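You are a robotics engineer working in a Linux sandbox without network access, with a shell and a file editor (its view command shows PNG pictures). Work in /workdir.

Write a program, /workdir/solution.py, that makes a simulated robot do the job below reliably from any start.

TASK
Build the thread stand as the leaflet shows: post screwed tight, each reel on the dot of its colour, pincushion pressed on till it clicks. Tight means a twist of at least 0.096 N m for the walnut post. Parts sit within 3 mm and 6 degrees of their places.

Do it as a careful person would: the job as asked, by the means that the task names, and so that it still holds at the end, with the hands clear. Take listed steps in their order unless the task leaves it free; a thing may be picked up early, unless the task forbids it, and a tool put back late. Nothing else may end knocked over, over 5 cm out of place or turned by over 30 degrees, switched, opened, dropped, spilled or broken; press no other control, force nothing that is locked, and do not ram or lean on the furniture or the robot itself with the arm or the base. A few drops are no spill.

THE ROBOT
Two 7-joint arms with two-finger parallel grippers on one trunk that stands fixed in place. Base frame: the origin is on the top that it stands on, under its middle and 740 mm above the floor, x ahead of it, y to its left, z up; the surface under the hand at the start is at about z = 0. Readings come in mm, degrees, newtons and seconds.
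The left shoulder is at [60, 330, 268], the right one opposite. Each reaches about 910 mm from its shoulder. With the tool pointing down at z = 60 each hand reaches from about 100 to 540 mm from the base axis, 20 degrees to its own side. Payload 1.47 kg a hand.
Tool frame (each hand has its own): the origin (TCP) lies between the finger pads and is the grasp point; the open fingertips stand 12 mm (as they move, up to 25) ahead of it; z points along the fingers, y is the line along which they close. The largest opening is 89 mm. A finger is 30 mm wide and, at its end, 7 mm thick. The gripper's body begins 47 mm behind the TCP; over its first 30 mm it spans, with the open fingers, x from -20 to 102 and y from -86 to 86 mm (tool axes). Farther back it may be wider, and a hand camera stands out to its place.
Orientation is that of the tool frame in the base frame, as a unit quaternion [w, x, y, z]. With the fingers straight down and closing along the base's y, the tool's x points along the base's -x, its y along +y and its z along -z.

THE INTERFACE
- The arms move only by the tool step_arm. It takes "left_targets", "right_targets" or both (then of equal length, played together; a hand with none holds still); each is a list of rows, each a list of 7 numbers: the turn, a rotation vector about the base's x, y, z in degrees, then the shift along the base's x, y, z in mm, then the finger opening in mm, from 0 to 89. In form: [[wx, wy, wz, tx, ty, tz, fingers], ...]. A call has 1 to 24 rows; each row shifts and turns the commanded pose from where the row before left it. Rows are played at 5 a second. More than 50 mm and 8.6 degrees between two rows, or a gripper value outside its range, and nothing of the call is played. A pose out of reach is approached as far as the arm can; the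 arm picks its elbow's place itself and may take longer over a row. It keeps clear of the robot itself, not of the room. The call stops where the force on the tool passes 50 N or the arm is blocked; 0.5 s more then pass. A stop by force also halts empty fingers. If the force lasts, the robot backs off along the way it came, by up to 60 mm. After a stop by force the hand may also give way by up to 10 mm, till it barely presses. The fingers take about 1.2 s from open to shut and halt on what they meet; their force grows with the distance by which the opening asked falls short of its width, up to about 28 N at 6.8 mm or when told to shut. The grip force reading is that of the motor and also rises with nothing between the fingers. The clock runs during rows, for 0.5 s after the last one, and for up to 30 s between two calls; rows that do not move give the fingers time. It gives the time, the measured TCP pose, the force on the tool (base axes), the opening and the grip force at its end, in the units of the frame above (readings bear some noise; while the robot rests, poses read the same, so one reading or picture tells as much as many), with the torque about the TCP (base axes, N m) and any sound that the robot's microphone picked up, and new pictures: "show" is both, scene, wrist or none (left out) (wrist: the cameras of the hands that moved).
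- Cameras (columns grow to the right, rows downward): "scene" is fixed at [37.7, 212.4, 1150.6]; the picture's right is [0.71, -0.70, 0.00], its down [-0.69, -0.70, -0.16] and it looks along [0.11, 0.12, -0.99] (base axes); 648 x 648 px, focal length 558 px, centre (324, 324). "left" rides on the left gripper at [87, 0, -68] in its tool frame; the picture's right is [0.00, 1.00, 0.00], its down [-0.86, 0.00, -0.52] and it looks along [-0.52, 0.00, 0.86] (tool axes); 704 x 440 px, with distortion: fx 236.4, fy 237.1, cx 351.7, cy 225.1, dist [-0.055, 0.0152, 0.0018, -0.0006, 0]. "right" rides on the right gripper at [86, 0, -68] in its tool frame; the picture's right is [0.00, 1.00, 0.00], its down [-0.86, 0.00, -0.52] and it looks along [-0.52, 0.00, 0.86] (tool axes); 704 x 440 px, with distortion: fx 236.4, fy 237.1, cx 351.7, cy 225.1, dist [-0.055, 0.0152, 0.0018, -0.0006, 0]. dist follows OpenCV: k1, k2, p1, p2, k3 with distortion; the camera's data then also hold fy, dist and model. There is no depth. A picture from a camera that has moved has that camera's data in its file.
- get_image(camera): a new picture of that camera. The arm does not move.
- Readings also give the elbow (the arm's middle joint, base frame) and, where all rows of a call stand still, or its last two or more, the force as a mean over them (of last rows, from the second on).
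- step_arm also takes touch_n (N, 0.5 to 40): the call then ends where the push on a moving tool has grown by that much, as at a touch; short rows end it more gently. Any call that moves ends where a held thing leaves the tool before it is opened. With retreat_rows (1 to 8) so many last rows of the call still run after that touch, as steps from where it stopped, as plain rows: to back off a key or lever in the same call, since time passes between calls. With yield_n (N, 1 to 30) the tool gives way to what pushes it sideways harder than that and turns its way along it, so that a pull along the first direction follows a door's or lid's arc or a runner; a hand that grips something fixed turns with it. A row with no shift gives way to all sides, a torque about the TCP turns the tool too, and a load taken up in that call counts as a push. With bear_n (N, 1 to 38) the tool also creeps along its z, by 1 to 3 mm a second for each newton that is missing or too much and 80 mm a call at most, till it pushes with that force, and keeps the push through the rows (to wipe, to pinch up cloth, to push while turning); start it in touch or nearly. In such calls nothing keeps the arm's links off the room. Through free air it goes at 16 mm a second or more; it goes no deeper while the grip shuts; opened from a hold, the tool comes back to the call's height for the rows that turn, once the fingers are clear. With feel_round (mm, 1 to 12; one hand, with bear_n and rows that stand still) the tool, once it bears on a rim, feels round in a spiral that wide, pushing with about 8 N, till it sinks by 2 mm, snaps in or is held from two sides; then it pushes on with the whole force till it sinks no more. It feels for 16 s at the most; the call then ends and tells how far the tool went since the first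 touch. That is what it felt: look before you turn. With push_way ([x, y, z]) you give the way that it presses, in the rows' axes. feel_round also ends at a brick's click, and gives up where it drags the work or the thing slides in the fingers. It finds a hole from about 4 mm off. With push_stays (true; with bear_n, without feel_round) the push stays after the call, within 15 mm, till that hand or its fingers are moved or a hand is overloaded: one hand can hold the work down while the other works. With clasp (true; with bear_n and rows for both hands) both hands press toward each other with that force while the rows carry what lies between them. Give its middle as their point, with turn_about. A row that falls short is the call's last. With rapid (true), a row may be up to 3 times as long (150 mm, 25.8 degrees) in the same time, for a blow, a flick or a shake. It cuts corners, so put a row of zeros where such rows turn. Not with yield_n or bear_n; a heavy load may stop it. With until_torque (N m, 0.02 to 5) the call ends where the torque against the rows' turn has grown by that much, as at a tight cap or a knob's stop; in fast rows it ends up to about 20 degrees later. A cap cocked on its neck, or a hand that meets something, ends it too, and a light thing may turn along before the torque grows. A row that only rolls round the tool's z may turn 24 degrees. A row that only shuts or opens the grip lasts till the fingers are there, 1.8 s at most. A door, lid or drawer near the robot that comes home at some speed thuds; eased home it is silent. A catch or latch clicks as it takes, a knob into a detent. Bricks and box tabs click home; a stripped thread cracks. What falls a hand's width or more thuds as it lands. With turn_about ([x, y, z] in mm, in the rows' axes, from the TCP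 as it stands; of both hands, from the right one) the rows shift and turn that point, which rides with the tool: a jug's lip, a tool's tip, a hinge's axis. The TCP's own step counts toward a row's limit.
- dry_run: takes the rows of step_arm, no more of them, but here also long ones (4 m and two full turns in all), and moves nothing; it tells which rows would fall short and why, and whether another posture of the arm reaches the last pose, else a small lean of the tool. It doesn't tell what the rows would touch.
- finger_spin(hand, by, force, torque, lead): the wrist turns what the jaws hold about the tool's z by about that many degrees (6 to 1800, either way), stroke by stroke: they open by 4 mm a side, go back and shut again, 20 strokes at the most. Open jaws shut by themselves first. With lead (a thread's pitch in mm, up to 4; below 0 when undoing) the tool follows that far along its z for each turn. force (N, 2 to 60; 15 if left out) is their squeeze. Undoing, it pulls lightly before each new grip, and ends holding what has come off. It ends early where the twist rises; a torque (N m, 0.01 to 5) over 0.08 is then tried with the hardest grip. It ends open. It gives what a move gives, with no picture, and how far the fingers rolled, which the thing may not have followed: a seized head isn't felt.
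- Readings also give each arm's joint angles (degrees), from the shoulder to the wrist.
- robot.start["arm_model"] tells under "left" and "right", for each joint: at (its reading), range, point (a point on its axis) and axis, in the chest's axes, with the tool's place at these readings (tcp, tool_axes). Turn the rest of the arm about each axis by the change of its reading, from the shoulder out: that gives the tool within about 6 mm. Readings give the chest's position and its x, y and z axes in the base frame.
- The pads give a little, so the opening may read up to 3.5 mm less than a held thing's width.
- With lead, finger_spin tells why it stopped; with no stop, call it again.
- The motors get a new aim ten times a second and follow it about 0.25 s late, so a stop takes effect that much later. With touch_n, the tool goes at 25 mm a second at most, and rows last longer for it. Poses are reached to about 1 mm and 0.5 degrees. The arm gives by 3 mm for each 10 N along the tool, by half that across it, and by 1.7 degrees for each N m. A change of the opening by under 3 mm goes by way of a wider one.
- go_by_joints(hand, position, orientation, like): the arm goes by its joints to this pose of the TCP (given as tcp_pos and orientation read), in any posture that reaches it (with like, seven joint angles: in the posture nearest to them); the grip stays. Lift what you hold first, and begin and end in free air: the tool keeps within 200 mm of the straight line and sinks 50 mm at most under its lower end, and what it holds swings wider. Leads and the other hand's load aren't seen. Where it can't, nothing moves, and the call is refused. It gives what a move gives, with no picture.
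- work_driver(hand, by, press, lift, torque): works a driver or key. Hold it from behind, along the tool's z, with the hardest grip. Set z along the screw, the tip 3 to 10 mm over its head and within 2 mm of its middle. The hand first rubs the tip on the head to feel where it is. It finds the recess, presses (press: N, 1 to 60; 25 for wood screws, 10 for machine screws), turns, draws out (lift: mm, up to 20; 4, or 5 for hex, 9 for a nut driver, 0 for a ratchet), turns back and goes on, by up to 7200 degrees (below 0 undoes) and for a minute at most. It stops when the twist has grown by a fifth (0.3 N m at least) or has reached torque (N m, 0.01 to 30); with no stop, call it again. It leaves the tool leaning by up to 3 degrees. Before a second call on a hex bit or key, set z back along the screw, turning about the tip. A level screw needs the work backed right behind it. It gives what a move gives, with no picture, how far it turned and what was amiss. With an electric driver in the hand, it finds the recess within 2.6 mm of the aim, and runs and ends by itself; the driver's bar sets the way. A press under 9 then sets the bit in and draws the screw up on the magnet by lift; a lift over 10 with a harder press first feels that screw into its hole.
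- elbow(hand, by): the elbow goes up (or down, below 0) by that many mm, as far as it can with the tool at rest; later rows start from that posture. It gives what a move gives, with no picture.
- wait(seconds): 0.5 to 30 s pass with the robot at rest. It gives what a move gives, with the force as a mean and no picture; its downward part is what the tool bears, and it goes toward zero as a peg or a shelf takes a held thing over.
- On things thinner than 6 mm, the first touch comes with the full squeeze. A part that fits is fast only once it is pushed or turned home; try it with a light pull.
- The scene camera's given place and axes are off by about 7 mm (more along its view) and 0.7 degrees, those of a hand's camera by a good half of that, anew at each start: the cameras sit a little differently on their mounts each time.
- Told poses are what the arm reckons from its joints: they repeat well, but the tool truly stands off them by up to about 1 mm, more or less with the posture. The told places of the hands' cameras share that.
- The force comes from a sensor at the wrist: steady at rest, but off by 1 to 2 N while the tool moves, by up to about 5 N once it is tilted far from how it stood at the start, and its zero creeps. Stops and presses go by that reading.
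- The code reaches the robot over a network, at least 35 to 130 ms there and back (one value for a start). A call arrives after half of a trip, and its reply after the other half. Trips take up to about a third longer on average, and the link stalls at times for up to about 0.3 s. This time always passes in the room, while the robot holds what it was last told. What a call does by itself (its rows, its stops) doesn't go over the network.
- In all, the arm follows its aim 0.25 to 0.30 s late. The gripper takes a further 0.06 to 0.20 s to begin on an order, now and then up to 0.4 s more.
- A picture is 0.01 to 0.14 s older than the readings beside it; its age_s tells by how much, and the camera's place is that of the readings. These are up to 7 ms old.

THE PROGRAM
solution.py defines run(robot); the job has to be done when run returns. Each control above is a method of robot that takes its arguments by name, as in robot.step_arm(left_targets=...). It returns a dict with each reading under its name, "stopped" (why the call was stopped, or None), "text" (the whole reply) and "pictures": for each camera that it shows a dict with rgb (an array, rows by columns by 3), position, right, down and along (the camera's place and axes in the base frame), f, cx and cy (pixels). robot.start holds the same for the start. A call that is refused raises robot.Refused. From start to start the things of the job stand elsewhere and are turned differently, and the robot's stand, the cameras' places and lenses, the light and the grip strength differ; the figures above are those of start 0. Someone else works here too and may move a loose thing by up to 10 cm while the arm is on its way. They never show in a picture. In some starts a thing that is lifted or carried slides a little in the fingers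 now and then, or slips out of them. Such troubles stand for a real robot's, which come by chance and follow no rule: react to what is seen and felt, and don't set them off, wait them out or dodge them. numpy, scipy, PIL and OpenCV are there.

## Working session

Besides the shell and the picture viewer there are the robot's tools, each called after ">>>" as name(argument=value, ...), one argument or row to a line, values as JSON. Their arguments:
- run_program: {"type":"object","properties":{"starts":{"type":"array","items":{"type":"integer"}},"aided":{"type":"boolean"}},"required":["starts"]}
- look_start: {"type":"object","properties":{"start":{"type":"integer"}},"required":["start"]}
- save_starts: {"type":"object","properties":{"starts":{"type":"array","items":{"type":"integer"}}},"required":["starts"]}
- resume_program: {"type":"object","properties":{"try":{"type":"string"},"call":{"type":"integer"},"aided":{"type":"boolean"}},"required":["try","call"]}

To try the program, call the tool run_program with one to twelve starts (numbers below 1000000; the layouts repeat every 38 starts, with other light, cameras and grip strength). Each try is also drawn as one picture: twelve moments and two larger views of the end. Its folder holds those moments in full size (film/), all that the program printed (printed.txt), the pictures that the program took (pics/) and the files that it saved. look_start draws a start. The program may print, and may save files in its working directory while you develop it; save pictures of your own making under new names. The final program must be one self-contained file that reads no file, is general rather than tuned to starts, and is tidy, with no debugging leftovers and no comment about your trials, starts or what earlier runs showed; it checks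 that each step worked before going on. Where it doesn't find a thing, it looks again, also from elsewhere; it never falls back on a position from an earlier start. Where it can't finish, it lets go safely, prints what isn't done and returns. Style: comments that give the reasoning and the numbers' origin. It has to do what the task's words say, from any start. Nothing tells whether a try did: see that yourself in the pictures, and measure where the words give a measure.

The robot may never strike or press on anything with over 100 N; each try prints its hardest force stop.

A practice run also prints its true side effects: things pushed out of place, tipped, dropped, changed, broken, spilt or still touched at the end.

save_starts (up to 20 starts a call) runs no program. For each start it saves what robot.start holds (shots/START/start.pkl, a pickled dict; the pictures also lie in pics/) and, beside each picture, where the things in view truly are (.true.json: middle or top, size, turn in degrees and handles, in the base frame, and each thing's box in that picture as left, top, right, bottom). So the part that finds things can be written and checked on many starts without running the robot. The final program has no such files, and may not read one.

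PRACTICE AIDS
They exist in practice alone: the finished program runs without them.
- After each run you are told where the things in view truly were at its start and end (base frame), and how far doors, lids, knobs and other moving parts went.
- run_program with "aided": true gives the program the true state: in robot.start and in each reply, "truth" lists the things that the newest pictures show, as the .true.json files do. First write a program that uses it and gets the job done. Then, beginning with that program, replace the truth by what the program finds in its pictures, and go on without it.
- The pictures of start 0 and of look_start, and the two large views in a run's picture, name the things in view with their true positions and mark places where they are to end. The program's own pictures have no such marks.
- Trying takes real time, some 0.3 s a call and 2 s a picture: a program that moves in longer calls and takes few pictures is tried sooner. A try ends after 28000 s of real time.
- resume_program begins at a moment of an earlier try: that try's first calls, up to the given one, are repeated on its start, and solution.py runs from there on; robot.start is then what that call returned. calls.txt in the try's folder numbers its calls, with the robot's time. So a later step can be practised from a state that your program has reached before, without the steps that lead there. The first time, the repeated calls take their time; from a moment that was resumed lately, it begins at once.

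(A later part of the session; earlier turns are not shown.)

View /tmp/a.png

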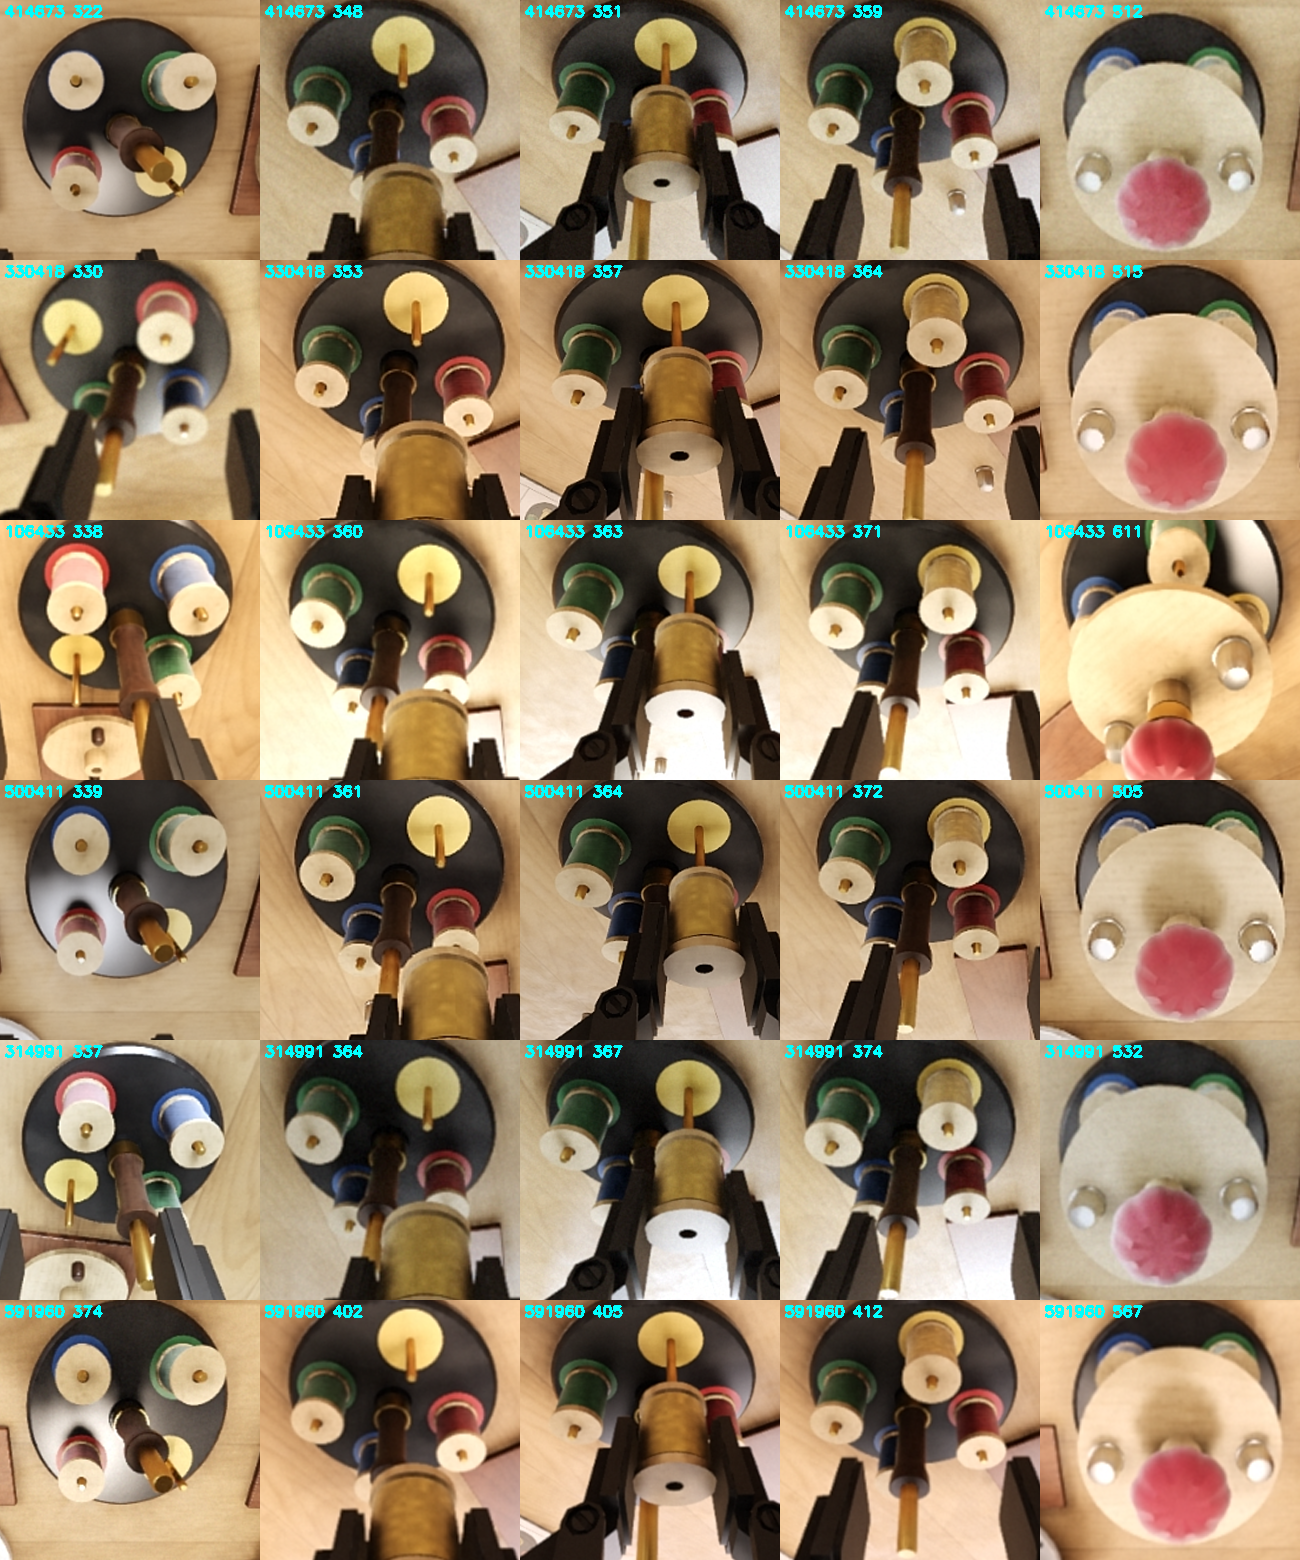

